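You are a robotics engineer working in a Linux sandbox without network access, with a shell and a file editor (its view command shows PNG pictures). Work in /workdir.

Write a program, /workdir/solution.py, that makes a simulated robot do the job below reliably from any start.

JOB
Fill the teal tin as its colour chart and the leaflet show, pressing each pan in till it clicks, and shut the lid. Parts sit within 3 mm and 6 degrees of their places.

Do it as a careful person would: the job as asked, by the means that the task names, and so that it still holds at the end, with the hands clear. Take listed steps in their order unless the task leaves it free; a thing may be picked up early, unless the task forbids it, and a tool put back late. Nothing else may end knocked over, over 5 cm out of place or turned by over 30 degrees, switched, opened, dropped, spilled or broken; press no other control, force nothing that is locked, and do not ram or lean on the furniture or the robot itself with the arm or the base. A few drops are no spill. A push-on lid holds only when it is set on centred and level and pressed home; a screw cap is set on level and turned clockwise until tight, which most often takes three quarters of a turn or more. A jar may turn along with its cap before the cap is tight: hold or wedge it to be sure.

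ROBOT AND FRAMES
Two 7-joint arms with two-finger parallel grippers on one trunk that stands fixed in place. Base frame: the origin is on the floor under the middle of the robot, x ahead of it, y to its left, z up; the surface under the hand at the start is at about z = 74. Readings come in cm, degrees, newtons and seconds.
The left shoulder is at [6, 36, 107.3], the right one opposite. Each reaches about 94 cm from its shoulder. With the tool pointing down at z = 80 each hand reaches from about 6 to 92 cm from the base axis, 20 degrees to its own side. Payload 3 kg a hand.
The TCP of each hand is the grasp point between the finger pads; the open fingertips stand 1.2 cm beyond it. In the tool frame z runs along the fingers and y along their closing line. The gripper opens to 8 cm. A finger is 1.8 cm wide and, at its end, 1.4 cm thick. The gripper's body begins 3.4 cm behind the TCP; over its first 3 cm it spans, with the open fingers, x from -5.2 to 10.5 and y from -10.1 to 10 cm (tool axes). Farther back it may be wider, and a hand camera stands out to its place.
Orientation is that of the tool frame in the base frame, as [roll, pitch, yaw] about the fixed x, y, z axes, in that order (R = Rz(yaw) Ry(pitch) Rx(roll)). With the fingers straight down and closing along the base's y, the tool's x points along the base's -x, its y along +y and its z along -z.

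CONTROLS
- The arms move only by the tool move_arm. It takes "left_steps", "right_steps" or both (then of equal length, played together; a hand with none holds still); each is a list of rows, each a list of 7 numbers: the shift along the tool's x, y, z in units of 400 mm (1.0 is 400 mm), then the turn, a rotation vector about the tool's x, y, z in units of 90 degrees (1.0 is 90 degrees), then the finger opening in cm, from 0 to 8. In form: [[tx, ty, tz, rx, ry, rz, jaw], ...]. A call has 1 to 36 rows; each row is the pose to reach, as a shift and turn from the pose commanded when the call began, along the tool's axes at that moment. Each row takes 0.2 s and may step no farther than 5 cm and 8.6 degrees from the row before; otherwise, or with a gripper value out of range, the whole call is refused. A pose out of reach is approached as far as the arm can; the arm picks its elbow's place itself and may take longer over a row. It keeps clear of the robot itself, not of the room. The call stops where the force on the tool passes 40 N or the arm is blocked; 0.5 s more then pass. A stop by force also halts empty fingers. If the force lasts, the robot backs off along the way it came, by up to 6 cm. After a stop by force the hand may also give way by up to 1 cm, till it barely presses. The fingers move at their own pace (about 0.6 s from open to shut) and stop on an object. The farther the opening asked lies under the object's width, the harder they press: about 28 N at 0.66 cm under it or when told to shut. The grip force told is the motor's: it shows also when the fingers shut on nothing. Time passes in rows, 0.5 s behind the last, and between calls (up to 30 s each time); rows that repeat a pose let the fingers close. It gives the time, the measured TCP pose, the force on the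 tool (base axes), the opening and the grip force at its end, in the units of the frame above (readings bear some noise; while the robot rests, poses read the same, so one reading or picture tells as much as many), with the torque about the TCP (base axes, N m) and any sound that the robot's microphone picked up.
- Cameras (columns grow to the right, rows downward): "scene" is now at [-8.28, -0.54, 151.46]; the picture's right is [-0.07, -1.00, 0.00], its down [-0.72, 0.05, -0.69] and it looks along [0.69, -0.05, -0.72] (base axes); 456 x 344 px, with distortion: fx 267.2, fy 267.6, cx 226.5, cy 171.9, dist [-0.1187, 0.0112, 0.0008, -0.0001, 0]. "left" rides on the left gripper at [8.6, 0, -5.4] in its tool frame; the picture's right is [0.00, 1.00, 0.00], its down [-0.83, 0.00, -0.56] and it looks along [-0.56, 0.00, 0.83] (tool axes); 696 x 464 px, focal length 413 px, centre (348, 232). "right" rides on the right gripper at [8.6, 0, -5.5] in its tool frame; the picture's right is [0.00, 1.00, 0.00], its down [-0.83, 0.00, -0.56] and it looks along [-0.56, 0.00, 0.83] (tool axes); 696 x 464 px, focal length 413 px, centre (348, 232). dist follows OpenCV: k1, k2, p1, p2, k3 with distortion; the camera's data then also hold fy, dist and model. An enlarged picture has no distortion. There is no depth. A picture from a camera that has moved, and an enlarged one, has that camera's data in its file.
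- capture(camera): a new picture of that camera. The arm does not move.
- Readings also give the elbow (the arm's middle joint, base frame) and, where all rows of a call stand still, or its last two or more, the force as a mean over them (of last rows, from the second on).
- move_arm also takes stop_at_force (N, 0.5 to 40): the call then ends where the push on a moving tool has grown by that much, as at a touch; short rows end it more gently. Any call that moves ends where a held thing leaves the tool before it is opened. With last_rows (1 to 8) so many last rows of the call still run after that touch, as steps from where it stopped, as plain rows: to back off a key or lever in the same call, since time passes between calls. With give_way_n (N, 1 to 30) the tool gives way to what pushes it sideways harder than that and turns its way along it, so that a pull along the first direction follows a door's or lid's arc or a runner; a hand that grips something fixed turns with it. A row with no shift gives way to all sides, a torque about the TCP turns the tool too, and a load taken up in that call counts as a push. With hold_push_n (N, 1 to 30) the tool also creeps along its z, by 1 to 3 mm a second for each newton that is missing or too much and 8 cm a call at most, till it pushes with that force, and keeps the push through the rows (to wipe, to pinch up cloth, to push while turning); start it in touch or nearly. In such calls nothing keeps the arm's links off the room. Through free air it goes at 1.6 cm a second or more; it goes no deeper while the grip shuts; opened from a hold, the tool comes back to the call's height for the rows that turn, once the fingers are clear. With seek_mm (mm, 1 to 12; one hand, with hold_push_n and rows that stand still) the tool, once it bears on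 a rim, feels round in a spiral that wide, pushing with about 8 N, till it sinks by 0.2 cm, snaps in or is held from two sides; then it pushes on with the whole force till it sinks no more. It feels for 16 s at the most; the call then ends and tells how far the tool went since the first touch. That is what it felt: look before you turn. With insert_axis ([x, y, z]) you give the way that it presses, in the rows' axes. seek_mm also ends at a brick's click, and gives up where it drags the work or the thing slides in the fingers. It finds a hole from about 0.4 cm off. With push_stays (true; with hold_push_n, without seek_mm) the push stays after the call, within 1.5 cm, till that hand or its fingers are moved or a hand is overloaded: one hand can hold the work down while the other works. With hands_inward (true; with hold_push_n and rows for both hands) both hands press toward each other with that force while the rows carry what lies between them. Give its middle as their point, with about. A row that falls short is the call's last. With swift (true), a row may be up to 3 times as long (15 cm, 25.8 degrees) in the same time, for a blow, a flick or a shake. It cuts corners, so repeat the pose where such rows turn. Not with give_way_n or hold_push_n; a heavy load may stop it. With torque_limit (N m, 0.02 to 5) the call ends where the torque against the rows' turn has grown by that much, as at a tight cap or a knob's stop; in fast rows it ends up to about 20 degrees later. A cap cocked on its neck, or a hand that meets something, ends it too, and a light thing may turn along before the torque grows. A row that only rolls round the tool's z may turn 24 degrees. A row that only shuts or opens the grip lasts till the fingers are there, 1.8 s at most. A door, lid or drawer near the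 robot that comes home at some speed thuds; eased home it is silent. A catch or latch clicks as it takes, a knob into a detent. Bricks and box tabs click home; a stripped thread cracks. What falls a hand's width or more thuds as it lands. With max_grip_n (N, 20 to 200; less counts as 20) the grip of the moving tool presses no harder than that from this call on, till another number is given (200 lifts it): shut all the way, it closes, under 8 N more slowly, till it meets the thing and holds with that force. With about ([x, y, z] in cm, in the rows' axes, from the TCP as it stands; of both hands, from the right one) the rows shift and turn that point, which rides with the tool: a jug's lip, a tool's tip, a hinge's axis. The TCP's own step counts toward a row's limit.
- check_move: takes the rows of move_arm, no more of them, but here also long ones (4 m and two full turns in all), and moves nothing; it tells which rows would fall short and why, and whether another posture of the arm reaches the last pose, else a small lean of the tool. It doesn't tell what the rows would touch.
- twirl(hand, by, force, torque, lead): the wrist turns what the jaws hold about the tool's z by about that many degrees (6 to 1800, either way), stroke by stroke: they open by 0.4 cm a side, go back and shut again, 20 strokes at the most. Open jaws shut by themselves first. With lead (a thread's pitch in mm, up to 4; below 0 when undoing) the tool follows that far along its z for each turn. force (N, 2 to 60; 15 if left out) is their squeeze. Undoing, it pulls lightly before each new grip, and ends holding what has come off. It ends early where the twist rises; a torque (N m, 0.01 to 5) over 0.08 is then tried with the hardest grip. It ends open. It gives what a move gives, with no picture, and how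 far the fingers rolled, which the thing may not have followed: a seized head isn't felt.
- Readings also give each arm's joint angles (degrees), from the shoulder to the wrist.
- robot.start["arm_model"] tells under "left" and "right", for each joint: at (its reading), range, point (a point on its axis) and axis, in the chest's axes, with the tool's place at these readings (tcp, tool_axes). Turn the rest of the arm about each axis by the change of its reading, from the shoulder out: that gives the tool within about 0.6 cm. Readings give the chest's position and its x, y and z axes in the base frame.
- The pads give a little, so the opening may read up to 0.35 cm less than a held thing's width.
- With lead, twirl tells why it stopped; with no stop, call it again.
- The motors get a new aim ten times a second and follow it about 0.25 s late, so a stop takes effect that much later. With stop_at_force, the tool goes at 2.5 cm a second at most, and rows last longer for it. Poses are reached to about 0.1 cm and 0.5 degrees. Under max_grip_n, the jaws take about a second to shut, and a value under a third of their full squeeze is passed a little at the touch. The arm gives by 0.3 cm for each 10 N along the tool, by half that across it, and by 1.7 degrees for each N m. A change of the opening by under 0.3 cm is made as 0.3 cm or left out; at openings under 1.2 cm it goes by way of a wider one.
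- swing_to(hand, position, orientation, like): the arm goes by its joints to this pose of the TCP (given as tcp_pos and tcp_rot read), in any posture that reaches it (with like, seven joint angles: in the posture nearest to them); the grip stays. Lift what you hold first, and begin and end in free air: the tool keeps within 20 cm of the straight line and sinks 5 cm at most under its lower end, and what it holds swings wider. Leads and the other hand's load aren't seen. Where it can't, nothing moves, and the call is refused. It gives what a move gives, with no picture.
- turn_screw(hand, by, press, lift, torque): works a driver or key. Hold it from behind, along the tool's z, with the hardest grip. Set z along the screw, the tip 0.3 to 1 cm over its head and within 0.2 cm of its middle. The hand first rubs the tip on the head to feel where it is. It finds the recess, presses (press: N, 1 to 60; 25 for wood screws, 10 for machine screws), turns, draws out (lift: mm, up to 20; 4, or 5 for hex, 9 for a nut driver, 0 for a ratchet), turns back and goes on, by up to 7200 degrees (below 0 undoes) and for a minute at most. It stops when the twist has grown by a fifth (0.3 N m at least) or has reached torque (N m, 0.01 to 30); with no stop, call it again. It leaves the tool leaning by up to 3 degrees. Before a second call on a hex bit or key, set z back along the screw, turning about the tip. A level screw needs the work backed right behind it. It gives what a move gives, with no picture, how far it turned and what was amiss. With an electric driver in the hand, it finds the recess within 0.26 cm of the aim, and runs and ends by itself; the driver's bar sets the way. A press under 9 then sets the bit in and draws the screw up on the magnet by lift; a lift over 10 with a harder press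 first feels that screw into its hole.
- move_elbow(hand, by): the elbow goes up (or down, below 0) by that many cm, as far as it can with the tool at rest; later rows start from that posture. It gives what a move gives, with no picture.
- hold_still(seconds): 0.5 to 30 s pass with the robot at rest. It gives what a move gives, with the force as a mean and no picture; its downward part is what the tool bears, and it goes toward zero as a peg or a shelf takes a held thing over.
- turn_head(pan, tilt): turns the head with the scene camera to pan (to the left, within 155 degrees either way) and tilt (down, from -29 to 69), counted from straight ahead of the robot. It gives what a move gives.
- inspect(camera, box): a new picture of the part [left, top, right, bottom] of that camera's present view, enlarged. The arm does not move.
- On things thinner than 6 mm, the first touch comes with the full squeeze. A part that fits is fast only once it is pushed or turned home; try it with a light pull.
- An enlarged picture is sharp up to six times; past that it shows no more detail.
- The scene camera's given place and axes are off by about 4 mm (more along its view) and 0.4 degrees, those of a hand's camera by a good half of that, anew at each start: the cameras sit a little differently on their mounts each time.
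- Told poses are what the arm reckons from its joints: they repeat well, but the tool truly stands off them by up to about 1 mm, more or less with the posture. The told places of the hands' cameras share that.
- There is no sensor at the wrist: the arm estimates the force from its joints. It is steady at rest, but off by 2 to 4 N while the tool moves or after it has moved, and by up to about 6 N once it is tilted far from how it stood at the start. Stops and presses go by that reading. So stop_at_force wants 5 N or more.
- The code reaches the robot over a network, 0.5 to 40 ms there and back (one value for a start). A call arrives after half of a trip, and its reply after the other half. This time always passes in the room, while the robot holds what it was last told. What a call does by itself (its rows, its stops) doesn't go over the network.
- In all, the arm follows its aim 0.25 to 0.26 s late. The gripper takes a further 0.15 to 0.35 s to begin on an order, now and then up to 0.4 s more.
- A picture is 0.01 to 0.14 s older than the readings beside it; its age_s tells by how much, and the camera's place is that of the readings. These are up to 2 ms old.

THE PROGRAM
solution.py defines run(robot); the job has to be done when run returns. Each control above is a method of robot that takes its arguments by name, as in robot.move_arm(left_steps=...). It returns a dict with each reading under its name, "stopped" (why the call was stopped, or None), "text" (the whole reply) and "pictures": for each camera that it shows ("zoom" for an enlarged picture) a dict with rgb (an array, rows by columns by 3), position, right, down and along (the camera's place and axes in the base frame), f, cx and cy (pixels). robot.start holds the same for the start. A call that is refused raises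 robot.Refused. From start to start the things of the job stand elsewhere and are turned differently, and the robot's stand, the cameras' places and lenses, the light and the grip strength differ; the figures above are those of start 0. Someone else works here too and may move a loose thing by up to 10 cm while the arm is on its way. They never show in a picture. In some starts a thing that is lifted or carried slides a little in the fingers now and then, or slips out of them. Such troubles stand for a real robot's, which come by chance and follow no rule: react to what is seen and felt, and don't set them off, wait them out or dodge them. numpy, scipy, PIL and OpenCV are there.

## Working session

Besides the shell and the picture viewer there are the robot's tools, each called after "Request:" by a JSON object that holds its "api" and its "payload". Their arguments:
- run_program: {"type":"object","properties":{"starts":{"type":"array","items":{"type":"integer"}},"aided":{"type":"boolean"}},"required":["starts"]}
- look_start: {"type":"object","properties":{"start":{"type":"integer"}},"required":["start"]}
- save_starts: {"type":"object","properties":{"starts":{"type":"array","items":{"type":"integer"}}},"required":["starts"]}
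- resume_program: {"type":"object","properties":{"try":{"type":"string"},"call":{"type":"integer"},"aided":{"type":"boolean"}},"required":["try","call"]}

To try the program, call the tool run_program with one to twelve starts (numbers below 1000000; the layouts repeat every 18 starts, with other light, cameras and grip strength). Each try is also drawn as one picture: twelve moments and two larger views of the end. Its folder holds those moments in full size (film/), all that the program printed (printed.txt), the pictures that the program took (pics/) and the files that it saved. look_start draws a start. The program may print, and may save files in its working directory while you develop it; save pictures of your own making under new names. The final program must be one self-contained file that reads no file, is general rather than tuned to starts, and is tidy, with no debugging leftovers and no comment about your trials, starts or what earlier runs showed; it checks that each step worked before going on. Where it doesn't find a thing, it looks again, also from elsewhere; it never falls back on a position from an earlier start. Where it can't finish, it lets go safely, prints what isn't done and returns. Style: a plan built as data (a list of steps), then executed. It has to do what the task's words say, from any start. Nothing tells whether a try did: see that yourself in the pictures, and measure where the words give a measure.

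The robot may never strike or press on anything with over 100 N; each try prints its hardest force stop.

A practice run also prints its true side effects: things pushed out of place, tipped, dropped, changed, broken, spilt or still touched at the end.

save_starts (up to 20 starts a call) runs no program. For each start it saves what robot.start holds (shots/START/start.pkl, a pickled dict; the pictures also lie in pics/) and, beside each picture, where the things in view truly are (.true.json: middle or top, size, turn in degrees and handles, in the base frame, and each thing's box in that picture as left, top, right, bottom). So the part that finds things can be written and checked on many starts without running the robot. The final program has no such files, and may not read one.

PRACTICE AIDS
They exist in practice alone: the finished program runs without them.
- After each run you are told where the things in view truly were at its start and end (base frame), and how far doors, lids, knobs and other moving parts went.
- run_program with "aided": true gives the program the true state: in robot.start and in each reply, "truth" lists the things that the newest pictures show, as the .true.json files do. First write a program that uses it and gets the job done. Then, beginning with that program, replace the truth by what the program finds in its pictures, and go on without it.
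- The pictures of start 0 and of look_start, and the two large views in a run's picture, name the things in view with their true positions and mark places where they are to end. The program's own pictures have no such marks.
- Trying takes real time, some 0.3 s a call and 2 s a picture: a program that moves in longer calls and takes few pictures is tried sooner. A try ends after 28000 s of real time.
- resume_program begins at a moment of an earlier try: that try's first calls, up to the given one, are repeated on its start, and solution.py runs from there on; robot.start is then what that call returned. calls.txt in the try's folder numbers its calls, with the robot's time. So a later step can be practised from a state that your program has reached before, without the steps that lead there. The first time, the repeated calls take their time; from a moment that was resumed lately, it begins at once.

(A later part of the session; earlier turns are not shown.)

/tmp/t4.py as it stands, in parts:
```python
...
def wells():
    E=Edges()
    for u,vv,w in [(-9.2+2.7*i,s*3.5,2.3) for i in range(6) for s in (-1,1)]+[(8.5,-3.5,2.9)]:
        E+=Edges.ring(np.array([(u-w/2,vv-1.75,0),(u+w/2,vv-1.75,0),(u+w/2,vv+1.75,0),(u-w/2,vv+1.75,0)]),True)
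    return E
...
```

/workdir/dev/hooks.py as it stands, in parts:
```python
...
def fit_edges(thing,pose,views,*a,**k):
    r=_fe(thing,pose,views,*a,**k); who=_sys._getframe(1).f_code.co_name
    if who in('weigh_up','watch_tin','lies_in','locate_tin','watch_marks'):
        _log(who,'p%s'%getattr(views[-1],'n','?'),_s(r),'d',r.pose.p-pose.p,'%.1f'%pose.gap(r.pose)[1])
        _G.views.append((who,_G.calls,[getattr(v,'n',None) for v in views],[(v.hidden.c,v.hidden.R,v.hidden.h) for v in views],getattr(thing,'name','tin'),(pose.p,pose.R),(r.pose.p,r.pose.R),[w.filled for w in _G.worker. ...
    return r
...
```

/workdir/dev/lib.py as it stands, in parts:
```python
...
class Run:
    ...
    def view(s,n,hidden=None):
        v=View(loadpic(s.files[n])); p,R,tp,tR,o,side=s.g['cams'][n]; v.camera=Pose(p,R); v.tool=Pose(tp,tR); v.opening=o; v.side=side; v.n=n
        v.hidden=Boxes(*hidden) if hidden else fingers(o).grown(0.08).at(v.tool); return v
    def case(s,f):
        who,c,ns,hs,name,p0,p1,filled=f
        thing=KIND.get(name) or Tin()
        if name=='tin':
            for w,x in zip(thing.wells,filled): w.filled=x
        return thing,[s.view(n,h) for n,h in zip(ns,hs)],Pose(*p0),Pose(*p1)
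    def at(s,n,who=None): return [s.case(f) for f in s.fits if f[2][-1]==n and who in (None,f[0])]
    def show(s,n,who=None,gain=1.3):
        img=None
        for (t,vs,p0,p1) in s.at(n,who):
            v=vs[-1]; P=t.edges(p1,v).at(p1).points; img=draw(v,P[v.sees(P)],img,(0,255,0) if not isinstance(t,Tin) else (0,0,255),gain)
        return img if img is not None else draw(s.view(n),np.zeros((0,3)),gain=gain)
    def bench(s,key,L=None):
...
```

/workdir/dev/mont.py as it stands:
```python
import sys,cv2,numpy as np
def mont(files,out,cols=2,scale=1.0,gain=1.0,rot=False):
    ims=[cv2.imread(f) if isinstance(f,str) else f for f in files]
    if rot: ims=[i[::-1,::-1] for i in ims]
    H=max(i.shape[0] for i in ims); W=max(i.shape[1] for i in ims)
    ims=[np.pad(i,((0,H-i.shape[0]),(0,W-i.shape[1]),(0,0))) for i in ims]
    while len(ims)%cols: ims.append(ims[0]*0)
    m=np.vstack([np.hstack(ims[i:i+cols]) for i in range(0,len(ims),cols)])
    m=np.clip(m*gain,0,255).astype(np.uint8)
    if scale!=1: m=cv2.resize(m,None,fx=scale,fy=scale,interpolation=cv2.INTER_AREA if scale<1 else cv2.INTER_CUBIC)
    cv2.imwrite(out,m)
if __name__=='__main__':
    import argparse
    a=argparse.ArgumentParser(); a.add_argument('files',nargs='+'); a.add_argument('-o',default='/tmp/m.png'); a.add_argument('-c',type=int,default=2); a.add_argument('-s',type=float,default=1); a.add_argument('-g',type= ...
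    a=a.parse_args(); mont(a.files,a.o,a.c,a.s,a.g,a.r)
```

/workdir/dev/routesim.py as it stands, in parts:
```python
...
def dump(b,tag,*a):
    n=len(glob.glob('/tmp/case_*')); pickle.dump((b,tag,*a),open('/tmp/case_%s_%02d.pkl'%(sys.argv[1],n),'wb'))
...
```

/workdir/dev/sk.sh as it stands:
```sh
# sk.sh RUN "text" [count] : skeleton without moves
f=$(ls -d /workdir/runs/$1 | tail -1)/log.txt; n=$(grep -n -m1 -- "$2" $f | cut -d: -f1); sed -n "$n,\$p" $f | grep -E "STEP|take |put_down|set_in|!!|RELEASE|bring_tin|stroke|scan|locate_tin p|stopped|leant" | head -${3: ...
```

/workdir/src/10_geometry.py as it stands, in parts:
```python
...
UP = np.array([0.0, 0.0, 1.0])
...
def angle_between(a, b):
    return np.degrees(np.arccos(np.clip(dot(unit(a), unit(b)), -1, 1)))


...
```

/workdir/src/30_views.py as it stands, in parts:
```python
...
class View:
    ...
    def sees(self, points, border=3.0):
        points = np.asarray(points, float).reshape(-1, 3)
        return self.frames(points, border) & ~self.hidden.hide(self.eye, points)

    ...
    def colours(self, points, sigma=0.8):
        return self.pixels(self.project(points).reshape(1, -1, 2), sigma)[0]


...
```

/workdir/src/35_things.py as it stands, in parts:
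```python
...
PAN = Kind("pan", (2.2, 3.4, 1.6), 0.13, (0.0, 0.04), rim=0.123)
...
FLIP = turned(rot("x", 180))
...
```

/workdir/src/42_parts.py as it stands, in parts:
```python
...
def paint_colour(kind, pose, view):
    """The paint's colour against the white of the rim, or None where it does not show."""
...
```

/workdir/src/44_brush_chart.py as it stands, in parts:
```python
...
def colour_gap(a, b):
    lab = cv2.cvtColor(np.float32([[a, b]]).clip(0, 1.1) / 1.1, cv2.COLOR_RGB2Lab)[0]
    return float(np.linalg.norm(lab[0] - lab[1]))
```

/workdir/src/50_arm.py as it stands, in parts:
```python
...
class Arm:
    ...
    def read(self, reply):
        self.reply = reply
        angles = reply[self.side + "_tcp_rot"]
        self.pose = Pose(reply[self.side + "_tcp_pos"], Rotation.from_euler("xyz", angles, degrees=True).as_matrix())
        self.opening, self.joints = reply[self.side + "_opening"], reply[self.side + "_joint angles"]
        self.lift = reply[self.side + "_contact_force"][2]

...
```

Request:
{"api": "run_program", "payload": {"starts": [4,57,8,30]}}

```text
start 4: the program ran to its end; ended at 2658 s after 2552 calls; force stops 0; side effects: none; picture: runs/024_start4/film.png
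truly, at the start (base frame, cm): teal tin middle [62.3, -4.2, 74.8], turned -89.0 degrees; white eraser middle [60.0, -35.7, 75.4], turned -7.0 degrees; travel brush middle [70.6, -30.5, 76.2], turned -90.0 degrees; large green pan middle [52.3, 20.3, 75.4], turned -167.0 degrees; large red pan middle [66.1, 20.9, 75.4], turned -53.0 degrees; large grey pan middle [69.3, 13.3, 75.4], turned 2.0 degrees; large blue pan middle [61.6, 28.7, 75.4], turned -169.0 degrees; large yellow pan middle [51.5, 8.5, 74.8], turned 53.0 degrees; large brown pan middle [61.1, 14.5, 75.4], turned -4.0 degrees; large pink pan middle [71.0, 26.1, 75.4], turned 18.0 degrees; large black pan middle [65.4, 14.3, 75.4], turned 180.0 degrees; large teal pan middle [58.0, 19.7, 75.4], turned -124.0 degrees; large purple pan middle [51.0, -22.7, 75.4], turned 32.0 degrees; large beige pan middle [54.9, -34.8, 75.4], turned 55.0 degrees; large orange pan middle [53.5, -39.9, 75.4], turned 5.0 degrees; round gold pan middle [64.1, -30.0, 75.4], turned 155.0 degrees
truly, at the end (base frame, cm): teal tin middle [62.7, -4.3, 74.8], turned -89.0 degrees; white eraser middle [61.7, -35.8, 76.0], turned 151.0 degrees; travel brush middle [70.6, -30.5, 76.2], turned -90.0 degrees; large green pan middle [59.1, 2.2, 75.1], turned -90.0 degrees; large red pan middle [66.2, -0.4, 75.1], turned 91.0 degrees; large grey pan middle [59.2, -5.9, 75.1], turned 91.0 degrees; large blue pan middle [66.3, -8.5, 75.1], turned -89.0 degrees; large yellow pan middle [66.1, 5.0, 75.1], turned 91.0 degrees; large brown pan middle [59.2, -3.2, 75.1], turned 91.0 degrees; large pink pan middle [66.2, -3.1, 75.1], turned -89.0 degrees; large black pan middle [59.3, -8.6, 75.1], turned -89.0 degrees; large teal pan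 middle [59.1, 4.9, 75.1], turned -89.0 degrees; large purple pan middle [66.2, -5.8, 75.1], turned -89.0 degrees; large beige pan middle [59.2, -0.5, 75.1], turned 90.0 degrees; large orange pan middle [66.1, 2.3, 75.1], turned -89.0 degrees; round gold pan middle [64.1, -30.0, 75.4], turned 155.0 degrees
set in the back row, pan 2: the pan has slipped from the fingers
set in the back row, pan 4: the pan has slipped from the fingers
set in the front row, pan 1: the pan has slipped from the fingers
set in the front row, pan 4: the pan is not where it was
set in the front row, pan 4: the pan has slipped from the fingers
set in the eraser: the eraser has slipped from the fingers
set in the eraser: the part for the eraser is not to be found
set in the eraser: the part for the eraser is not to be found
set in the eraser: the part for the eraser is not to be found
set in the eraser: the part for the eraser is not to be found
set in the eraser: the part for the eraser is not to be found
set in the eraser: the part for the eraser is not to be found
set in the eraser: the part for the eraser is not to be found
set in the eraser: the part for the eraser is not to be found
set in the eraser: the part for the eraser is not to be found
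Not done: set in the eraser; set in the round pan; press in the round pan; set in the brush; find the filled tin; lower the lid; press the lid shut
calls 2552 real 1722 s

start 57: the program ran to its end; ended at 1135 s after 853 calls; force stops 0; side effects: none; picture: runs/024_start57/film.png
truly, at the start (base frame, cm): teal tin middle [64.2, -17.1, 74.8], turned 96.0 degrees; white eraser middle [58.8, -44.8, 75.4], turned 88.0 degrees; travel brush middle [70.6, -40.5, 76.2], turned -90.0 degrees; large green pan middle [53.0, 16.5, 75.4], turned 38.0 degrees; large red pan middle [62.3, -1.4, 75.2], turned -96.0 degrees; large grey pan middle [51.9, -2.2, 75.1], turned 37.0 degrees; large blue pan middle [63.2, 16.1, 75.4], turned -82.0 degrees; large yellow pan middle [55.0, 10.3, 75.4], turned 138.0 degrees; large brown pan middle [69.9, 3.1, 75.4], turned -137.0 degrees; large pink pan middle [72.6, 21.7, 75.1], turned -94.0 degrees; large black pan middle [71.3, 9.6, 75.4], turned -87.0 degrees; large teal pan middle [69.6, -1.9, 75.1], turned -71.0 degrees; large purple pan middle [52.0, -32.9, 75.4], turned -172.0 degrees; large beige pan middle [66.8, -45.1, 75.4], turned 37.0 degrees; large orange pan middle [54.8, -51.8, 74.8], turned -86.0 degrees; round gold pan middle [59.8, -33.4, 75.4], turned 14.0 degrees
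truly, at the end (base frame, cm): teal tin middle [63.5, -17.2, 74.8], turned 96.0 degrees; white eraser middle [66.0, -8.4, 75.1], turned -84.0 degrees; travel brush middle [63.5, -17.2, 75.5], turned 96.0 degrees; large green pan middle [67.7, -23.2, 75.1], turned 96.0 degrees; large red pan middle [60.5, -21.3, 75.1], turned -84.0 degrees; large grey pan middle [66.8, -15.2, 75.1], turned 96.0 degrees; large blue pan middle [59.6, -13.3, 75.1], turned 96.0 degrees; large yellow pan middle [61.1, -26.7, 75.1], turned -83.0 degrees; large brown pan middle [67.1, -17.9, 75.1], turned -84.0 degrees; large pink pan middle [60.2, -18.6, 75.1], turned -84.0 degrees; large black pan middle [66.5, -12.5, 75.1], turned 96.0 degrees; large teal pan middle [68.0, -25.9, 75.1], turned 96.0 degrees; large purple pan middle [59.9, -16.0, 75.1], turned -83.0 degrees; large beige pan middle [67.4, -20.5, 75.1], turned 96.0 degrees; large orange pan middle [60.8, -24.0, 75.1], turned -84.0 degrees; round gold pan middle [59.1, -9.1, 75.1], turned 83.0 degrees
set in the back row, pan 2: the pan has slipped from the fingers
set in the back row, pan 4: the pan has slipped from the fingers
set in the front row, pan 1: the pan has slipped from the fingers
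set in the round pan: the round pan has slipped from the fingers
set in the brush: the brush has slipped from the fingers
The tin is filled and shut.
calls 853 real 625 s

start 8: the program ran to its end; ended at 1174 s after 911 calls; force stops 0; side effects: none; picture: runs/024_start8/film.png
truly, at the start (base frame, cm): teal tin middle [67.3, -5.5, 74.8], turned -90.0 degrees; white eraser middle [67.8, -40.8, 75.3], turned 13.0 degrees; travel brush middle [75.6, -30.5, 76.2], turned -90.0 degrees; large green pan middle [55.3, 28.1, 75.4], turned 47.0 degrees; large red pan middle [60.8, 20.3, 75.4], turned -100.0 degrees; large grey pan middle [56.3, 8.6, 75.2], turned 25.0 degrees; large blue pan middle [61.0, 25.5, 75.4], turned -60.0 degrees; large yellow pan middle [68.2, 27.3, 75.4], turned -144.0 degrees; large brown pan middle [66.6, 14.8, 75.4], turned 81.0 degrees; large pink pan middle [73.5, 19.2, 75.4], turned -119.0 degrees; large black pan middle [59.0, 15.7, 75.4], turned 102.0 degrees; large teal pan middle [72.0, 12.4, 75.4], turned 113.0 degrees; large purple pan middle [57.4, -30.6, 75.4], turned 167.0 degrees; large beige pan middle [70.8, -20.1, 75.3], turned -111.0 degrees; large orange pan middle [60.6, -39.3, 75.4], turned 98.0 degrees; round gold pan middle [69.5, -29.5, 75.4], turned -7.0 degrees
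truly, at the end (base frame, cm): teal tin middle [68.1, -5.8, 74.8], turned -90.0 degrees; white eraser middle [64.6, -14.3, 75.1], turned 90.0 degrees; travel brush middle [89.7, -32.9, 74.5], turned -105.0 degrees; large green pan middle [64.7, 0.7, 75.1], turned 89.0 degrees; large red pan middle [71.7, -2.0, 75.1], turned -91.0 degrees; large grey pan middle [64.7, 3.5, 75.1], turned 90.0 degrees; large blue pan middle [71.6, -10.1, 75.1], turned 89.0 degrees; large yellow pan middle [71.7, 3.4, 75.1], turned -90.0 degrees; large brown pan middle [64.6, -4.7, 75.1], turned -91.0 degrees; large pink pan middle [71.6, -4.7, 75.1], turned -90.0 degrees; large black pan middle [64.6, -10.1, 75.1], turned 91.0 degrees; large teal pan middle [64.6, -7.4, 75.1], turned 89.0 degrees; large purple pan middle [71.6, -7.4, 75.1], turned 89.0 degrees; large beige pan middle [64.7, -2.0, 75.1], turned 90.0 degrees; large orange pan middle [71.7, 0.7, 75.1], turned 90.0 degrees; round gold pan middle [71.6, -14.3, 75.1], turned -61.0 degrees
set in the back row, pan 2: the pan has slipped from the fingers
set in the back row, pan 4: the pan has slipped from the fingers
set in the front row, pan 1: the pan has slipped from the fingers
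set in the front row, pan 4: the pan has slipped from the fingers
set in the eraser: the eraser has slipped from the fingers
set in the eraser: the eraser has shifted in the fingers
set in the eraser: the eraser has slipped from the fingers
set in the brush: the brush has slipped from the fingers
set in the brush: no hand gets at the part for the brush
set in the brush: no hand gets at the part for the brush
set in the brush: no hand gets at the part for the brush
set in the brush: no hand gets at the part for the brush
set in the brush: no hand gets at the part for the brush
set in the brush: no hand gets at the part for the brush
set in the brush: no hand gets at the part for the brush
set in the brush: no hand gets at the part for the brush
set in the brush: no hand gets at the part for the brush
Not done: set in the brush; find the filled tin; lower the lid; press the lid shut
calls 911 real 647 s

start 30: the program ran to its end; ended at 1046 s after 838 calls; force stops 0; side effects: none; picture: runs/024_start30/film.png
truly, at the start (base frame, cm): teal tin middle [76.3, -15.9, 74.8], turned -88.0 degrees; white eraser middle [67.7, -49.9, 75.4], turned -71.0 degrees; travel brush middle [80.0, -39.8, 76.2], turned -88.0 degrees; large green pan middle [65.6, 16.2, 75.4], turned -139.0 degrees; large red pan middle [65.8, 7.8, 75.4], turned -179.0 degrees; large grey pan middle [63.3, 2.9, 75.4], turned -88.0 degrees; large blue pan middle [80.1, 9.4, 75.4], turned -92.0 degrees; large yellow pan middle [77.2, 16.5, 75.4], turned -96.0 degrees; large brown pan middle [74.3, 4.7, 75.4], turned -108.0 degrees; large pink pan middle [60.1, 17.3, 75.4], turned 78.0 degrees; large black pan middle [67.4, -0.3, 75.4], turned -1.0 degrees; large teal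 pan middle [81.7, 1.2, 75.4], turned -24.0 degrees; large purple pan middle [64.6, -28.3, 75.1], turned 95.0 degrees; large beige pan middle [66.3, -39.6, 75.4], turned 145.0 degrees; large orange pan middle [61.0, -51.6, 75.2], turned -148.0 degrees; round gold pan middle [71.8, -38.6, 75.4], turned 129.0 degrees
truly, at the end (base frame, cm): teal tin middle [68.3, -8.7, 74.8], turned -90.0 degrees; white eraser middle [64.7, -17.1, 75.1], turned -90.0 degrees; travel brush middle [68.3, -8.6, 75.5], turned -90.0 degrees; large green pan middle [64.8, -2.2, 75.1], turned -90.0 degrees; large red pan middle [71.8, -4.9, 75.1], turned 90.0 degrees; large grey pan middle [64.8, -10.3, 75.1], turned -89.0 degrees; large blue pan middle [71.8, -13.0, 75.1], turned 89.0 degrees; large yellow pan middle [71.8, 0.5, 75.1], turned 91.0 degrees; large brown pan middle [64.8, -7.6, 75.1], turned 89.0 degrees; large pink pan middle [71.8, -7.6, 75.1], turned -90.0 degrees; large black pan middle [64.8, -13.0, 75.1], turned 90.0 degrees; large teal pan middle [64.8, 0.5, 75.1], turned 90.0 degrees; large purple pan middle [71.8, -10.3, 75.1], turned 90.0 degrees; large beige pan middle [64.8, -4.9, 75.1], turned 90.0 degrees; large orange pan middle [71.8, -2.2, 75.1], turned 90.0 degrees; round gold pan middle [71.8, -17.2, 75.1], turned 49.0 degrees
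set in the back row, pan 2: the pan has slipped from the fingers
set in the back row, pan 2: the right hand was stopped in row 7 (right hand): the held thing left the tool
set in the back row, pan 3: the pan has slipped from the fingers
set in the back row, pan 6: the pan has slipped from the fingers
set in the front row, pan 3: the pan has slipped from the fingers
set in the front row, pan 6: the pan has slipped from the fingers
set in the eraser: the eraser has slipped from the fingers
set in the brush: the tin was not where it had been
The tin is filled and shut.
calls 838 real 608 s
```

```bash
cd /workdir && sh dev/sk.sh '024_start8' 'STEP set in the front row, pan 1' 45 190; python - <<'E'
exec(open('/workdir/dev/lib.py').read())
r=Run('024_start8'); b=r.bench('set in the front row, pan 1')
for w in b.tin.wells[6:12]: print(w.name,w.colour)
for p in b.parts: print(p.kind.name,p.pose.p,p.colour)
E
```

```text
c310 #### STEP set in the front row, pan 1
c310 take pan([72.05 12.44 75.39] y-67.2 t0.0)[0.18 0.64 0.68] G(left ([0. -0. 0.8] y180.0 t0.0) 4.7)
c315 take pan([71.8 12.5 75.44] y-73.4 t0.0)[0.22 0.6 0.64] G(left ([0. 0. 1.45] y-90.0 t0.0) 3.5)
c322 set_in front row, pan 1 ([63.99 3.74 76.84] y-179.9 t0.3)
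c328 !! set_in the pan has slipped from the fingers
c328 !! fill the pan has slipped from the fingers
c329 scan [64.01 3.75 75.08] 0
c336 take pan([71.35 8.53 75.31] y144.0 t90.0) G(left ([1.06 0. 0.45] y180.0 t67.0) 4.7)
c344 put_down
c348 . l 11 [74.77 14.58 76.72] [-179.6 -41.3 -108.6] F [-2. -3. 3.] o 3.34 stopped in row 10 (left hand): the force on the tool changed by as much as was asked
c348 RELEASE front row, pan 1 [-10.23 10.55 0.66] yaw -18.9 tilt 19.1 held [0.38 0.04 0.89]
c351 take pan([56.32 8.63 75.12] y25.5 t13.2)[0.59 0.62 0.67] G(left ([0. 0. 1.2] y90.0 t0.0) 3.5)
c359 set_in front row, pan 1 ([64. 3.79 76.63] y179.9 t0.5)
c368 RELEASE front row, pan 1 [0.02 -0.01 -0.18] yaw -0.3 tilt 0.3 held [0. -0.01 1.17]
c372 #### STEP press in the front row, pan 1
c392 #### STEP set in the front row, pan 2
c392 take pan([55.34 28.16 75.4 ] y46.8 t0.0)[0.31 0.61 0.24] G(left ([0. 0. 1.2] y90.0 t0.0) 3.5)
c399 set_in front row, pan 2 ([64.27 0.92 77.32] y179.4 t0.6)
c411 RELEASE front row, pan 2 [0.03 0.04 0.48] yaw 0.2 tilt 0.4 held [-0.02 -0.01 1.18]
c415 #### STEP press in the front row, pan 2
c421 #### STEP set in the front row, pan 3
c421 take pan([70.87 -20.06 75.41] y67.5 t25.0)[0.9 0.75 0.45] G(right ([-0.16 0. 0.78] y180.0 t11.7) 4.7)
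c431 put_down front row, pan 3
c434 RELEASE front row, pan 3 [22.45 -1.61 -0.05] yaw -78.6 tilt 0.4 held [-0.1 0.01 0.9 ]
c437 take pan([62.37 -24.29 75.44] y12.0 t0.0)[0.92 0.77 0.47] G(right ([0. 0. 1.2] y-90.0 t0.0) 3.5)
c445 set_in front row, pan 3 ([64.23 -1.76 77.31] y179.5 t0.8)
c457 RELEASE front row, pan 3 [-0.05 0.02 0.43] yaw -0.2 tilt 0.3 held [-0.07 -0.03 1.22]
c461 #### STEP press in the front row, pan 3
c466 #### STEP set in the front row, pan 4
c466 take pan([66.64 14.85 75.41] y81.1 t0.0)[0.48 0.3 0.22] G(left ([0. 0. 1.2] y90.0 t0.0) 3.5)
c476 set_in front row, pan 4 ([64.33 -4.51 77.31] y179.3 t0.7)
c482 !! set_in the pan has slipped from the fingers
c482 !! fill the pan has slipped from the fingers
c483 scan [64.32 -4.5 75.04] 0
c489 scan [66.34 -30.5 75.04] 0
c497 scan [66.35 19.6 75.04] 0
c506 take pan([61.91 18.33 75.32] y28.5 t0.0) G(left ([0.45 -0. -1.06] y-0.0 t23.0) 4.7)
c515 put_down front row, pan 4
c519 RELEASE front row, pan 4 [-17.59 1.82 1.57] yaw 9.5 tilt 116.6 held [-0.02 -0.02 1.09]
c524 take pan([66.45 12.93 75.79] y89.7 t90.0) G(left ([0.74 0. 0.31] y180.0 t67.0) 4.7)
c532 put_down front row, pan 4
c536 RELEASE front row, pan 4 [-17.89 1.85 0.38] yaw 10.5 tilt 26.2 held [0.02 -0.01 0.85]
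c539 take pan([66.47 13.34 75.53] y-80.3 t0.0)[0.4 0.25 0.19] G(left ([0. 0. 1.2] y-90.0 t0.0) 3.5)
c547 set_in front row, pan 4 ([64.43 -4.53 77.25] y179.5 t0.1)
c559 RELEASE front row, pan 4 [-0.03 0. 0.45] yaw 0.2 tilt 0.1 held [-0.02 -0.01 1.21]
front row, pan 1 [0.15  0.546 0.56 ]
front row, pan 2 [0.264 0.535 0.192]
front row, pan 3 [0.824 0.683 0.4  ]
front row, pan 4 [0.443 0.267 0.189]
front row, pan 5 [0.557 0.577 0.597]
front row, pan 6 [0.181 0.184 0.195]
eraser [ 67.901 -40.845  75.316] None
round pan [ 69.53  -29.49   75.532] [0.711 0.55  0.138]
pan [ 70.874 -20.059  75.408] [0.896 0.75  0.451]
brush [ 75.674 -30.422  76.211] None
pan [59.03  15.745 75.368] [0.245 0.245 0.261]
pan [56.32   8.635 75.123] [0.594 0.622 0.672]
pan [66.637 14.852 75.409] [0.481 0.298 0.216]
pan [72.054 12.439 75.39 ] [0.178 0.636 0.679]
pan [55.335 28.163 75.402] [0.306 0.608 0.237]
```

```bash
cd /workdir && grep -E "^ *[0-9]+ c(33[0-9]|34[0-9]|35[01]) " runs/024_start8/log.txt | grep -E "check p|weigh|check left" | cut -c1-170; cat > /tmp/t.py <<'E'
exec(open('/workdir/dev/lib.py').read())
r=Run('024_start8')
ns=[]
for n in range(329,352):
    for t,vs,p0,p1 in r.at(n):
        if t is PAN: print(n,p1.p,round(p1.tilt),[paint_colour(t,P,vs[0]) for P in (p1,p1@FLIP)],round(angle_between(p1.R[:,2],vs[0].eye-p1.p))); ns.append(n)
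mont([r.show(n) for n in ns[-6:]],'/tmp/m8a.png',3,0.66)
b=r.bench('set in the front row, pan 1'); W=b.tin.wells[:12]
G=np.array([[colour_gap(a.colour,c.colour) for a in W] for c in W]); print(np.sort(G,1)[:,1].round(0), G.argsort(1)[:,1])
for d in sorted(glob.glob('/workdir/runs/02[1-4]*')):
    try: b=Run(d.split('/')[-1]).bench('set in the back row, pan 1')
    except Exception as e: continue
    P=[p for p in b.parts if p.kind is PAN and p.colour is not None]; G=np.sort([[colour_gap(p.colour,w.colour) for w in b.tin.wells[:12]] for p in P],1)
    print(d[-11:],len(P),G[:,0].max().round(0),G[:,1].min().round(0),(G[:,1]-G[:,0]).min().round(0),end=' | ')
E
python /tmp/t.py
```

```text
 242 c335     check left pan([71.46  8.52 75.13] y145.3 t90.0)
 242 c336      check p336 Fit(([71.35  8.53 75.31] y144.0 t90.0) s1.00 n94) d [-0.12  0.01  0.18] 0.0
 244 c338    check left pan([71.35  8.53 75.31] y144.0 t90.0)
 244 c339     check p339 Fit(([71.41  8.28 75.15] y-102.9 t90.0) s0.48 n189) d [ 0.06 -0.25 -0.15] 0.4
 244 c339     check p339 Fit(([71.41  8.52 75.14] y-92.4 t90.0) s0.78 n117) d [ 0.07 -0.01 -0.16] 0.1
 248 c344    weigh_up p344 Fit(([71.45  8.7  77.64] y163.2 t89.7) s0.62 n141) d [-0.02  0.22  0.04] 2.9
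 248 c344    weigh_up p344 Fit(([71.57  9.16 77.75] y-106.8 t85.7) s0.81 n161) d [0.09 0.68 0.15] 8.4
 248 c344    weigh_up p344 Fit(([71.51  8.87 77.67] y170.3 t89.9) s0.76 n154) d [0.04 0.39 0.06] 15.0
 248 c344    weigh_up p344 Fit(([71.55  9.1  77.67] y-95.5 t80.4) s0.79 n134) d [0.08 0.62 0.07] 7.3
 248 c344    weigh_up p344 Fit(([71.49  8.32 77.43] y-105.6 t86.2) s0.57 n144) d [0.02 0.   0.19] 4.5
 248 c344    weigh_up p344 Fit(([71.54  7.39 77.13] y93.3 t72.0) s0.48 n153) d [ 0.07 -0.93 -0.11] 3.3
 248 c344    weigh_up p344 Fit(([71.54  8.86 77.66] y164.4 t89.7) s0.76 n155) d [0.07 0.53 0.43] 15.4
 248 c344    weigh_up p344 Fit(([71.52  8.87 77.85] y107.0 t85.7) s0.66 n153) d [0.06 0.85 0.05] 4.8
 248 c344    weigh_up p344 Fit(([71.47  9.17 77.86] y102.0 t86.2) s0.67 n160) d [0.01 1.15 0.06] 12.3
 248 c344    weigh_up p344 Fit(([71.43  8.77 77.71] y-95.9 t57.6) s0.48 n163) d [-0.03  0.75 -0.09] 17.9
 248 c344    weigh_up p344 Fit(([71.52  8.88 77.67] y-172.9 t89.9) s0.76 n158) d [0.06 1.02 0.24] 1.3
 248 c344    weigh_up p344 Fit(([71.43  8.29 77.49] y95.3 t77.9) s0.63 n139) d [-0.03  0.42  0.06] 4.0
 248 c344    weigh_up p344 Fit(([71.57  9.16 77.75] y-106.8 t85.7) s0.81 n161) d [0.1  1.29 0.32] 12.7
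 248 c344    weigh_up p344 Fit(([71.53  8.96 77.71] y118.4 t87.4) s0.69 n157) d [0.05 0.01 0.31] 4.1
 248 c344    weigh_up p344 Fit(([71.47  8.72 77.32] y88.5 t75.7) s0.30 n161) d [-0.01 -0.22 -0.09] 2.9
 248 c344    weigh_up p344 Fit(([71.56  9.17 77.75] y-108.5 t85.5) s0.80 n162) d [0.08 0.23 0.34] 12.3
 248 c344    weigh_up p344 Fit(([71.66  9.3  77.1 ] y-157.1 t88.9) s0.32 n189) d [0.18 0.52 0.06] 12.5
 248 c344    weigh_up p344 Fit(([71.58  8.84 76.9 ] y99.4 t72.4) s0.33 n171) d [ 0.11  0.06 -0.13] 5.5
 248 c344    weigh_up p344 Fit(([71.66  9.41 77.3 ] y-91.2 t80.9) s0.28 n186) d [0.18 0.63 0.26] 15.9
 253 c347    weigh_up p347 Fit(([74.36 13.7  78.81] y71.0 t22.8) s0.40 n176) d [-0.03  0.    0.06] 3.4
 253 c347    weigh_up p347 Fit(([74.43 13.8  78.54] y71.2 t20.0) s0.48 n125) d [ 0.04  0.1  -0.21] 6.9
 253 c347    weigh_up p347 Fit(([74.52 13.88 77.95] y71.2 t26.6) s0.50 n143) d [ 0.14  0.18 -0.8 ] 12.0
 253 c347    weigh_up p347 Fit(([74.39 13.76 78.39] y71.2 t13.1) s0.51 n122) d [ 0.    0.06 -0.35] 9.1
 254 c347    weigh_up p347 Fit(([74.43 13.74 77.93] y71.1 t21.5) s0.40 n148) d [ 0.12  0.29 -0.51] 1.7
 254 c347    weigh_up p347 Fit(([74.36 13.53 77.97] y67.2 t44.8) s0.38 n153) d [ 0.05  0.08 -0.48] 8.2
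 254 c347    weigh_up p347 Fit(([74.52 13.88 77.95] y71.2 t26.6) s0.50 n143) d [ 0.22  0.43 -0.49] 21.5
 254 c347    weigh_up p347 Fit(([74.46 13.78 78.52] y71.2 t19.4) s0.55 n147) d [-0.04 -0.27  0.1 ] 7.2
 254 c347    weigh_up p347 Fit(([74.47 13.88 79.16] y68.6 t38.6) s0.38 n152) d [-0.04 -0.17  0.75] 3.2
 254 c347    weigh_up p347 Fit(([74.41 13.79 78.76] y72.1 t10.9) s0.23 n167) d [-0.1  -0.27  0.34] 17.2
 254 c347    weigh_up p347 Fit(([74.52 13.88 77.95] y71.2 t26.6) s0.50 n143) d [ 0.1   0.07 -0.17] 8.8
 254 c347    weigh_up p347 Fit(([74.54 13.9  77.77] y71.2 t29.3) s0.46 n143) d [ 0.12  0.1  -0.34] 9.9
 254 c347    weigh_up p347 Fit(([74.41 13.74 78.43] y71.3 t12.4) s0.51 n123) d [-0.02 -0.07  0.32] 9.3
 254 c347    weigh_up p347 Fit(([74.3  13.66 78.39] y71.2 t18.9) s0.46 n159) d [ 0.03  0.32 -0.68] 3.7
 254 c347    weigh_up p347 Fit(([74.46 13.47 78.15] y72.3 t37.8) s0.23 n160) d [ 0.19  0.13 -0.92] 9.8
 254 c347    weigh_up p347 Fit(([74.36 13.86 78.61] y68.6 t35.5) s0.32 n174) d [ 0.1   0.52 -0.46] 28.3
 254 c347    weigh_up p347 Fit(([74.22 13.29 78.16] y71.5 t27.5) s0.22 n170) d [ 0.03  0.21 -0.61] 8.4
 254 c347    weigh_up p347 Fit(([74.19 13.35 78.51] y62.5 t43.8) s0.31 n173) d [-0.    0.26 -0.26] 12.0
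 254 c347    weigh_up p347 Fit(([74.1  13.3  78.64] y69.0 t24.6) s0.19 n156) d [-0.09  0.21 -0.13] 16.9
 256 c350     check left pan([74.46 13.76 75.48] y71.2 t0.0)[0.67 0.65 0.64]
 257 c351      check p351 Fit(([74.6  14.07 75.4 ] y71.3 t0.0) s0.67 n165) d [ 0.13  0.31 -0.08] 0.1
 257 c351      check p351 Fit(([74.6  14.07 75.43] y71.3 t0.0) s1.00 n93) d [ 0.13  0.31 -0.05] 0.1
336 [71.347  8.532 75.308] 90 [None, None] 89
339 [71.412  8.279 75.153] 90 [array([0.406, 0.38 , 0.344], dtype=float32), None] 26
339 [71.414  8.524 75.144] 90 [None, array([0.672, 0.645, 0.642], dtype=float32)] 153
344 [71.454  8.698 77.645] 90 [array([1.047, 1.019, 0.986], dtype=float32), None] 14
344 [71.565  9.158 77.751] 86 [array([0.523, 0.494, 0.455], dtype=float32), None] 12
344 [71.514  8.874 77.666] 90 [array([0.678, 0.635, 0.584], dtype=float32), None] 14
344 [71.549  9.099 77.67 ] 80 [array([0.51 , 0.484, 0.449], dtype=float32), None] 7
344 [71.49   8.324 77.429] 86 [array([1.072, 1.055, 1.051], dtype=float32), None] 10
344 [71.54   7.392 77.128] 108 [array([1.001, 1.001, 0.994], dtype=float32), None] 32
344 [71.54   8.858 77.664] 90 [array([1.002, 0.997, 0.961], dtype=float32), None] 14
344 [71.524  8.872 77.855] 94 [array([0.536, 0.511, 0.474], dtype=float32), None] 17
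344 [71.472  9.173 77.857] 94 [array([0.559, 0.53 , 0.495], dtype=float32), None] 17
344 [71.431  8.773 77.707] 58 [array([0.517, 0.563, 0.606], dtype=float32), None] 20
344 [71.524  8.884 77.67 ] 90 [array([0.671, 0.629, 0.574], dtype=float32), None] 13
344 [71.434  8.285 77.493] 102 [array([1.061, 1.051, 1.042], dtype=float32), None] 26
344 [71.565  9.157 77.751] 86 [array([0.524, 0.495, 0.457], dtype=float32), None] 12
344 [71.53   8.956 77.715] 93 [array([0.675, 0.641, 0.598], dtype=float32), None] 16
344 [71.472  8.723 77.318] 104 [array([1.008, 1.005, 1.003], dtype=float32), None] 29
344 [71.559  9.168 77.747] 85 [array([0.522, 0.498, 0.46 ], dtype=float32), None] 11
344 [71.656  9.303 77.096] 89 [array([0.95 , 0.96 , 0.966], dtype=float32), None] 20
344 [71.584  8.838 76.904] 108 [array([0.769, 0.802, 0.872], dtype=float32), None] 35
344 [71.655  9.409 77.301] 81 [array([1.06 , 1.054, 1.051], dtype=float32), None] 17
347 [74.358 13.698 78.809] 23 [array([1.348, 1.57 , 2.095], dtype=float32), None] 14
347 [74.426 13.8   78.536] 20 [array([0.999, 0.997, 0.998], dtype=float32), None] 7
347 [74.524 13.878 77.949] 27 [array([0.994, 0.992, 0.994], dtype=float32), None] 14
347 [74.388 13.759 78.391] 13 [array([0.999, 0.994, 0.993], dtype=float32), None] 2
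347 [74.428 13.737 77.932] 21 [array([1.086, 1.085, 1.084], dtype=float32), None] 11
347 [74.359 13.533 77.966] 45 [array([1.037, 1.038, 1.044], dtype=float32), None] 34
347 [74.524 13.878 77.949] 27 [array([0.994, 0.992, 0.994], dtype=float32), None] 14
347 [74.464 13.782 78.522] 19 [array([0.997, 0.997, 0.997], dtype=float32), None] 7
347 [74.468 13.882 79.163] 39 [array([1.006, 1.008, 1.008], dtype=float32), None] 25
347 [74.408 13.787 78.755] 11 [array([0.948, 0.952, 0.956], dtype=float32), None] 24
347 [74.524 13.878 77.949] 27 [array([0.994, 0.992, 0.994], dtype=float32), None] 14
347 [74.544 13.905 77.775] 29 [array([0.992, 0.992, 0.994], dtype=float32), None] 17
347 [74.405 13.736 78.434] 12 [array([0.995, 0.993, 0.994], dtype=float32), None] 1
347 [74.302 13.656 78.391] 19 [array([1.23 , 1.234, 1.238], dtype=float32), None] 8
347 [74.46  13.472 78.15 ] 38 [array([1.089, 1.086, 1.086], dtype=float32), None] 27
347 [74.365 13.859 78.612] 35 [array([1.069, 1.085, 1.109], dtype=float32), None] 23
347 [74.219 13.295 78.164] 27 [array([1.086, 1.087, 1.089], dtype=float32), None] 18
347 [74.187 13.346 78.506] 44 [array([1.038, 1.044, 1.045], dtype=float32), None] 35
347 [74.101 13.304 78.645] 25 [array([1.095, 1.094, 1.095], dtype=float32), None] 24
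351 [74.597 14.07  75.397] 0 [array([0.897, 0.894, 0.89 ], dtype=float32), None] 10
351 [74.597 14.071 75.431] 180 [None, array([0.893, 0.89 , 0.887], dtype=float32)] 170
[30. 33. 33. 39. 18. 18. 26. 45. 30. 29. 26. 29.] [ 8  2  1  2  5  4 10  8  0 11  6  9]
021_start55 12 15.0 16.0 8.0 | 021_start57 11 16.0 17.0 6.0 | 021_start60 12 15.0 16.0 6.0 | 021_start63 12 13.0 17.0 7.0 | 021_start64 12 15.0 17.0 7.0 | 021_start65 12 15.0 17.0 7.0 | 021_start67 12 16.0 17.0 5.0 | 021_start68 12 13.0 17.0 10.0 | 021_start70 11 14.0 16.0 9.0 | 021_start71 12 14.0 17.0 9.0 | 022_start38 12 16.0 16.0 8.0 | 022_start57 11 16.0 16.0 6.0 | 022_start64 12 15.0 16.0 6.0 | /023_start0 12 15.0 17.0 7.0 | /023_start4 12 13.0 16.0 9.0 | 023_start57 11 15.0 16.0 6.0 | 024_start30 11 17.0 27.0 11.0 | /024_start4 12 13.0 17.0 9.0 | 024_start57 11 16.0 17.0 6.0 | /024_start8 12 17.0 16.0 7.0 | 
```

View /tmp/m8a.png

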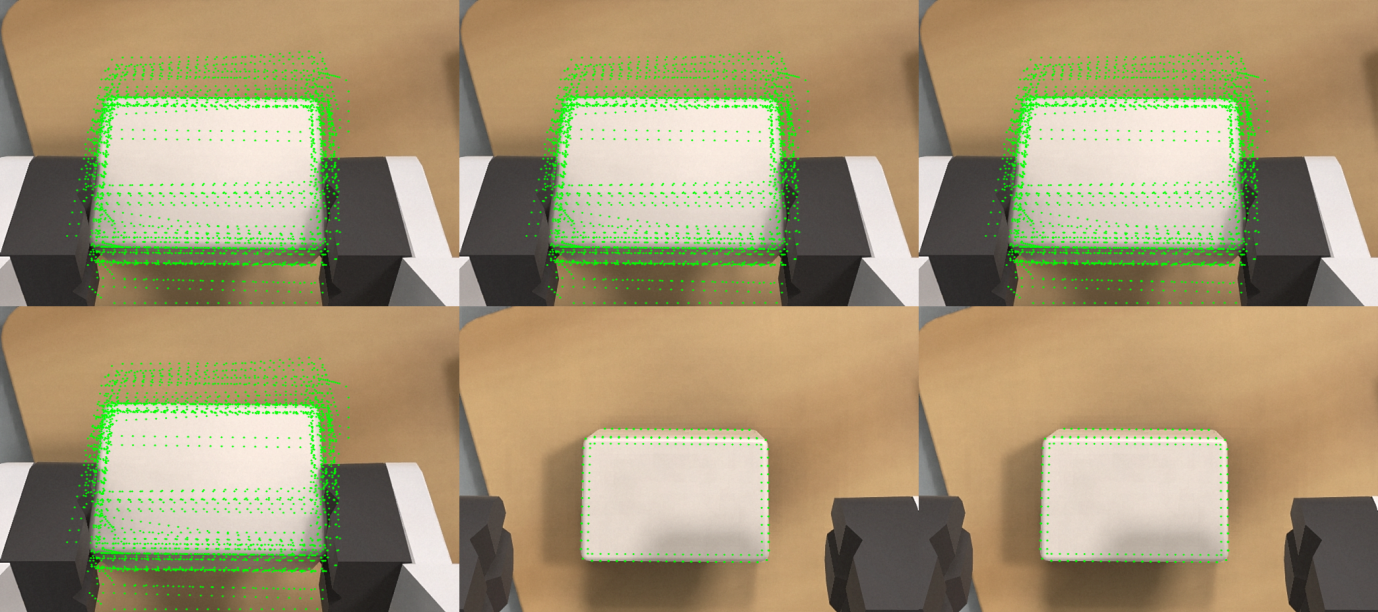

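```bash
cd /workdir && cat > /tmp/col.py <<'E'
exec(open('/workdir/dev/lib.py').read())
rows=[]
def variants(kind,pose,view):
    top = kind.half[2] * UP
    if angle_between(pose.R[:, 2], view.eye - pose(top)) > 68: return None
    rim=pose(kind.points - kind.normals * kind.rim / 2 + top); inner=pose(kind.points - kind.normals * 0.45 + top)
    s=view.sees(rim)&view.sees(inner)
    if s.mean()<0.4: return None
    a,c=view.colours(inner[s],0.5),view.colours(rim[s],0.5)
    return np.median(a/np.maximum(c,1),0)
for d in sorted(glob.glob('/workdir/runs/02[1-4]*')):
    r=Run(d.split('/')[-1]); b=r.bench('end'); W=np.array([w.colour for w in b.tin.wells[:12]])
    last={}
    for f in r.fits:
        if f[0]=='check' and f[4]=='pan' and f[2][-1] in r.files: last[f[2][-1]]=f
    for n,f in last.items():
        t,vs,p0,p1=r.case(f); v=vs[0]
        P=p1 if p1.R[:,2]@(v.eye-p1.p)>0 else p1@FLIP
        old=paint_colour(t,P,v); new=variants(t,P,v)
        if old is None or new is None: continue
        sc=[fit_edges(t,Q,[v],(0.05,),(0.3,0.3,0.3,3,3,3)).score for Q in (P,P@FLIP)]
        rows.append((d[-11:],n,P.tilt,np.linalg.norm(v.eye-P.p),old,new,W,sc))
pickle.dump(rows,open('/tmp/col.pkl','wb')); print(len(rows))
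E
timeout 570 python /tmp/col.py
```

```text
850
```

```bash
cd /workdir && cat > /tmp/col2.py <<'E'
exec(open('/workdir/dev/lib.py').read())
rows=pickle.load(open('/tmp/col.pkl','rb'))
print('odd ones'); 
for d,n,tilt,dist,old,new,W,sc in rows:
    if (tilt>40 or new.min()>0.62 or old.min()>0.63) and max(sc)>0.7: print(d,n,int(tilt),int(dist),old,new,np.round(sc,2))
good=[r for r in rows if r[2]<40 and r[7][0]>0.7 and r[5].min()<0.75]; print(len(good))
for k,name in ((4,'old'),(5,'new')):
  for gain in (1.0,1.05,1.1,1.15):
    G=np.array([[colour_gap(r[k]/gain,w) for w in r[6]] for r in good]); S=np.sort(G,1)
    print(name,gain,'best gap pct50/99/max',np.percentile(S[:,0],(50,99,100)).round(1),'margin min/1%',np.percentile(S[:,1]-S[:,0],(0,1,5)).round(1))
G=np.array([[colour_gap(r[4]/1.1,w) for w in r[6]] for r in good]); idx=G.argmin(1)
for i in range(12):
    a=np.array([r[4] for r,j in zip(good,idx) if j==i]); w=np.array([r[6][i] for r,j in zip(good,idx) if j==i]); print(i,len(a),a.mean(0),a.std(0),w.mean(0),w.std(0))
E
python /tmp/col2.py | cut -c1-150 | tail -62
```

```text
021_start64 913 1 13 [0.976 0.972 0.973] [1.008 1.008 1.01 ] [0.72 1.  ]
021_start64 915 0 13 [0.99  0.988 0.98 ] [1.014 1.017 1.015] [0.67 0.96]
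021_start64 926 1 12 [0.97  0.973 0.969] [1.019 1.012 1.011] [0.73 1.  ]
021_start64 928 0 12 [0.976 0.976 0.975] [1.019 1.012 1.015] [0.72 0.99]
021_start64 939 0 13 [0.929 0.928 0.931] [1.002 1.003 1.   ] [0.71 1.  ]
021_start64 941 0 12 [0.973 0.973 0.98 ] [1.021 1.024 1.021] [0.73 1.  ]
021_start64 952 1 13 [0.971 0.969 0.974] [1.006 1.003 1.006] [0.73 0.99]
021_start70 45 91 36 [0.842 0.845 0.85 ] [0.975 0.973 0.959] [0.66 0.94]
022_start57 89 0 38 [0.981 0.981 0.982] [1.005 1.008 1.01 ] [0.73 0.99]
022_start57 113 1 14 [1.027 1.022 1.015] [1.062 1.055 1.055] [0.65 0.97]
022_start57 143 89 13 [0.974 0.514 0.704] [1.008 0.53  0.736] [0.99 1.  ]
022_start57 160 89 13 [0.799 0.812 0.799] [0.948 0.945 0.943] [0.71 0.96]
022_start64 449 30 13 [0.215 0.212 0.232] [1.025 1.035 0.992] [0.58 0.74]
/023_start0 270 89 12 [0.816 0.825 0.826] [0.987 0.986 0.995] [0.73 0.91]
/023_start0 274 89 12 [0.73  0.185 0.185] [0.776 0.201 0.208] [0.94 0.99]
023_start57 197 89 13 [0.956 0.495 0.687] [0.996 0.53  0.724] [0.98 1.  ]
023_start57 740 0 33 [0.956 0.95  0.943] [1.02  1.02  1.027] [0.73 1.  ]
023_start57 747 0 13 [0.976 0.976 0.979] [1.031 1.028 1.024] [0.72 0.99]
023_start57 770 90 13 [0.993 0.969 0.939] [1.011 1.015 1.008] [0.61 0.98]
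023_start57 789 90 13 [0.951 0.924 0.886] [0.994 0.982 0.992] [0.6  0.98]
023_start57 808 90 13 [0.956 0.919 0.878] [0.978 0.982 0.974] [0.6  0.98]
023_start57 827 90 13 [0.966 0.938 0.907] [0.993 0.987 0.956] [0.6  0.97]
023_start57 846 90 13 [0.957 0.943 0.902] [0.974 0.979 0.976] [0.6  0.98]
023_start57 865 90 13 [0.962 0.959 0.929] [0.976 0.98  0.968] [0.59 0.99]
023_start57 884 90 13 [0.953 0.921 0.9  ] [0.981 0.98  0.979] [0.61 0.98]
024_start30 290 89 12 [0.31  0.177 0.472] [0.384 0.225 0.589] [0.91 0.92]
/024_start4 207 0 12 [0.881 0.88  0.872] [0.991 0.985 0.981] [0.75 0.99]
/024_start4 212 0 13 [0.904 0.909 0.908] [1.043 1.032 1.016] [0.61 0.92]
/024_start4 237 89 13 [0.939 0.945 0.94 ] [1.02  1.03  1.021] [0.68 0.99]
/024_start4 627 86 32 [0.912 0.903 0.884] [1.024 1.027 1.026] [0.54 0.84]
024_start57 214 89 13 [0.941 0.475 0.671] [1.012 0.518 0.728] [0.98 1.  ]
024_start57 413 4 46 [1.002 1.007 1.012] [1.014 1.016 1.014] [0.49 0.73]
024_start57 415 19 12 [0.898 0.893 0.89 ] [1.006 1.026 1.043] [0.71 0.98]
024_start57 442 90 13 [0.896 0.878 0.85 ] [0.996 0.985 0.968] [0.59 0.98]
024_start57 446 90 13 [0.137 0.55  0.586] [0.137 0.566 0.608] [0.96 0.97]
/024_start8 339 89 12 [0.672 0.645 0.642] [0.736 0.708 0.778] [0.56 0.78]
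/024_start8 351 0 14 [0.893 0.89  0.887] [1.002 1.004 1.008] [0.59 1.  ]
/024_start8 503 0 31 [0.937 0.931 0.933] [1.023 1.023 1.023] [0.7 1. ]
/024_start8 510 0 12 [0.994 0.997 0.998] [1.025 1.031 1.047] [0.66 1.  ]
/024_start8 527 89 12 [0.436 0.276 0.171] [0.479 0.302 0.19 ] [0.98 1.  ]
/024_start8 571 0 12 [1.001 0.991 0.978] [1.057 1.045 1.034] [0.59 0.94]
689
old 1.0 best gap pct50/99/max [ 8.1 19.1 23. ] margin min/1% [0.1 1.4 7.2]
old 1.05 best gap pct50/99/max [ 5.9 18.7 23.5] margin min/1% [0.4 2.  8.9]
old 1.1 best gap pct50/99/max [ 4.4 18.9 24.2] margin min/1% [0.1 2.5 8.8]
old 1.15 best gap pct50/99/max [ 4.2 20.2 24.8] margin min/1% [0.2 2.9 8.2]
new 1.0 best gap pct50/99/max [ 8.9 19.1 22.6] margin min/1% [0.4 3.1 7.2]
new 1.05 best gap pct50/99/max [ 6.1 18.4 22.7] margin min/1% [0.1 4.2 8.9]
new 1.1 best gap pct50/99/max [ 4.4 18.8 23.1] margin min/1% [ 0.2  3.4 10. ]
new 1.15 best gap pct50/99/max [ 3.8 18.2 23.7] margin min/1% [ 0.3  2.9 11.7]
0 59 [0.992 0.835 0.175] [0.057 0.053 0.045] [0.896 0.754 0.145] [0.017 0.013 0.019]
1 66 [0.995 0.516 0.205] [0.059 0.037 0.044] [0.884 0.466 0.155] [0.017 0.01  0.015]
2 62 [0.8   0.235 0.234] [0.048 0.046 0.046] [0.721 0.188 0.183] [0.02  0.013 0.013]
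3 66 [0.976 0.533 0.716] [0.043 0.03  0.035] [0.864 0.457 0.603] [0.023 0.018 0.02 ]
4 46 [0.412 0.255 0.6  ] [0.029 0.036 0.032] [0.367 0.214 0.516] [0.021 0.017 0.016]
5 54 [0.237 0.342 0.775] [0.049 0.034 0.044] [0.184 0.287 0.649] [0.02  0.017 0.021]
6 59 [0.181 0.601 0.643] [0.054 0.036 0.039] [0.135 0.534 0.548] [0.019 0.017 0.017]
7 44 [0.3   0.576 0.245] [0.036 0.024 0.045] [0.251 0.511 0.18 ] [0.019 0.022 0.014]
8 55 [0.906 0.744 0.455] [0.048 0.042 0.027] [0.81  0.662 0.386] [0.03  0.023 0.019]
9 65 [0.462 0.289 0.219] [0.056 0.033 0.05 ] [0.419 0.249 0.167] [0.021 0.015 0.016]
10 57 [0.538 0.567 0.615] [0.041 0.046 0.054] [0.52  0.542 0.565] [0.027 0.024 0.022]
11 56 [0.224 0.224 0.239] [0.053 0.052 0.051] [0.172 0.172 0.183] [0.017 0.015 0.014]
```

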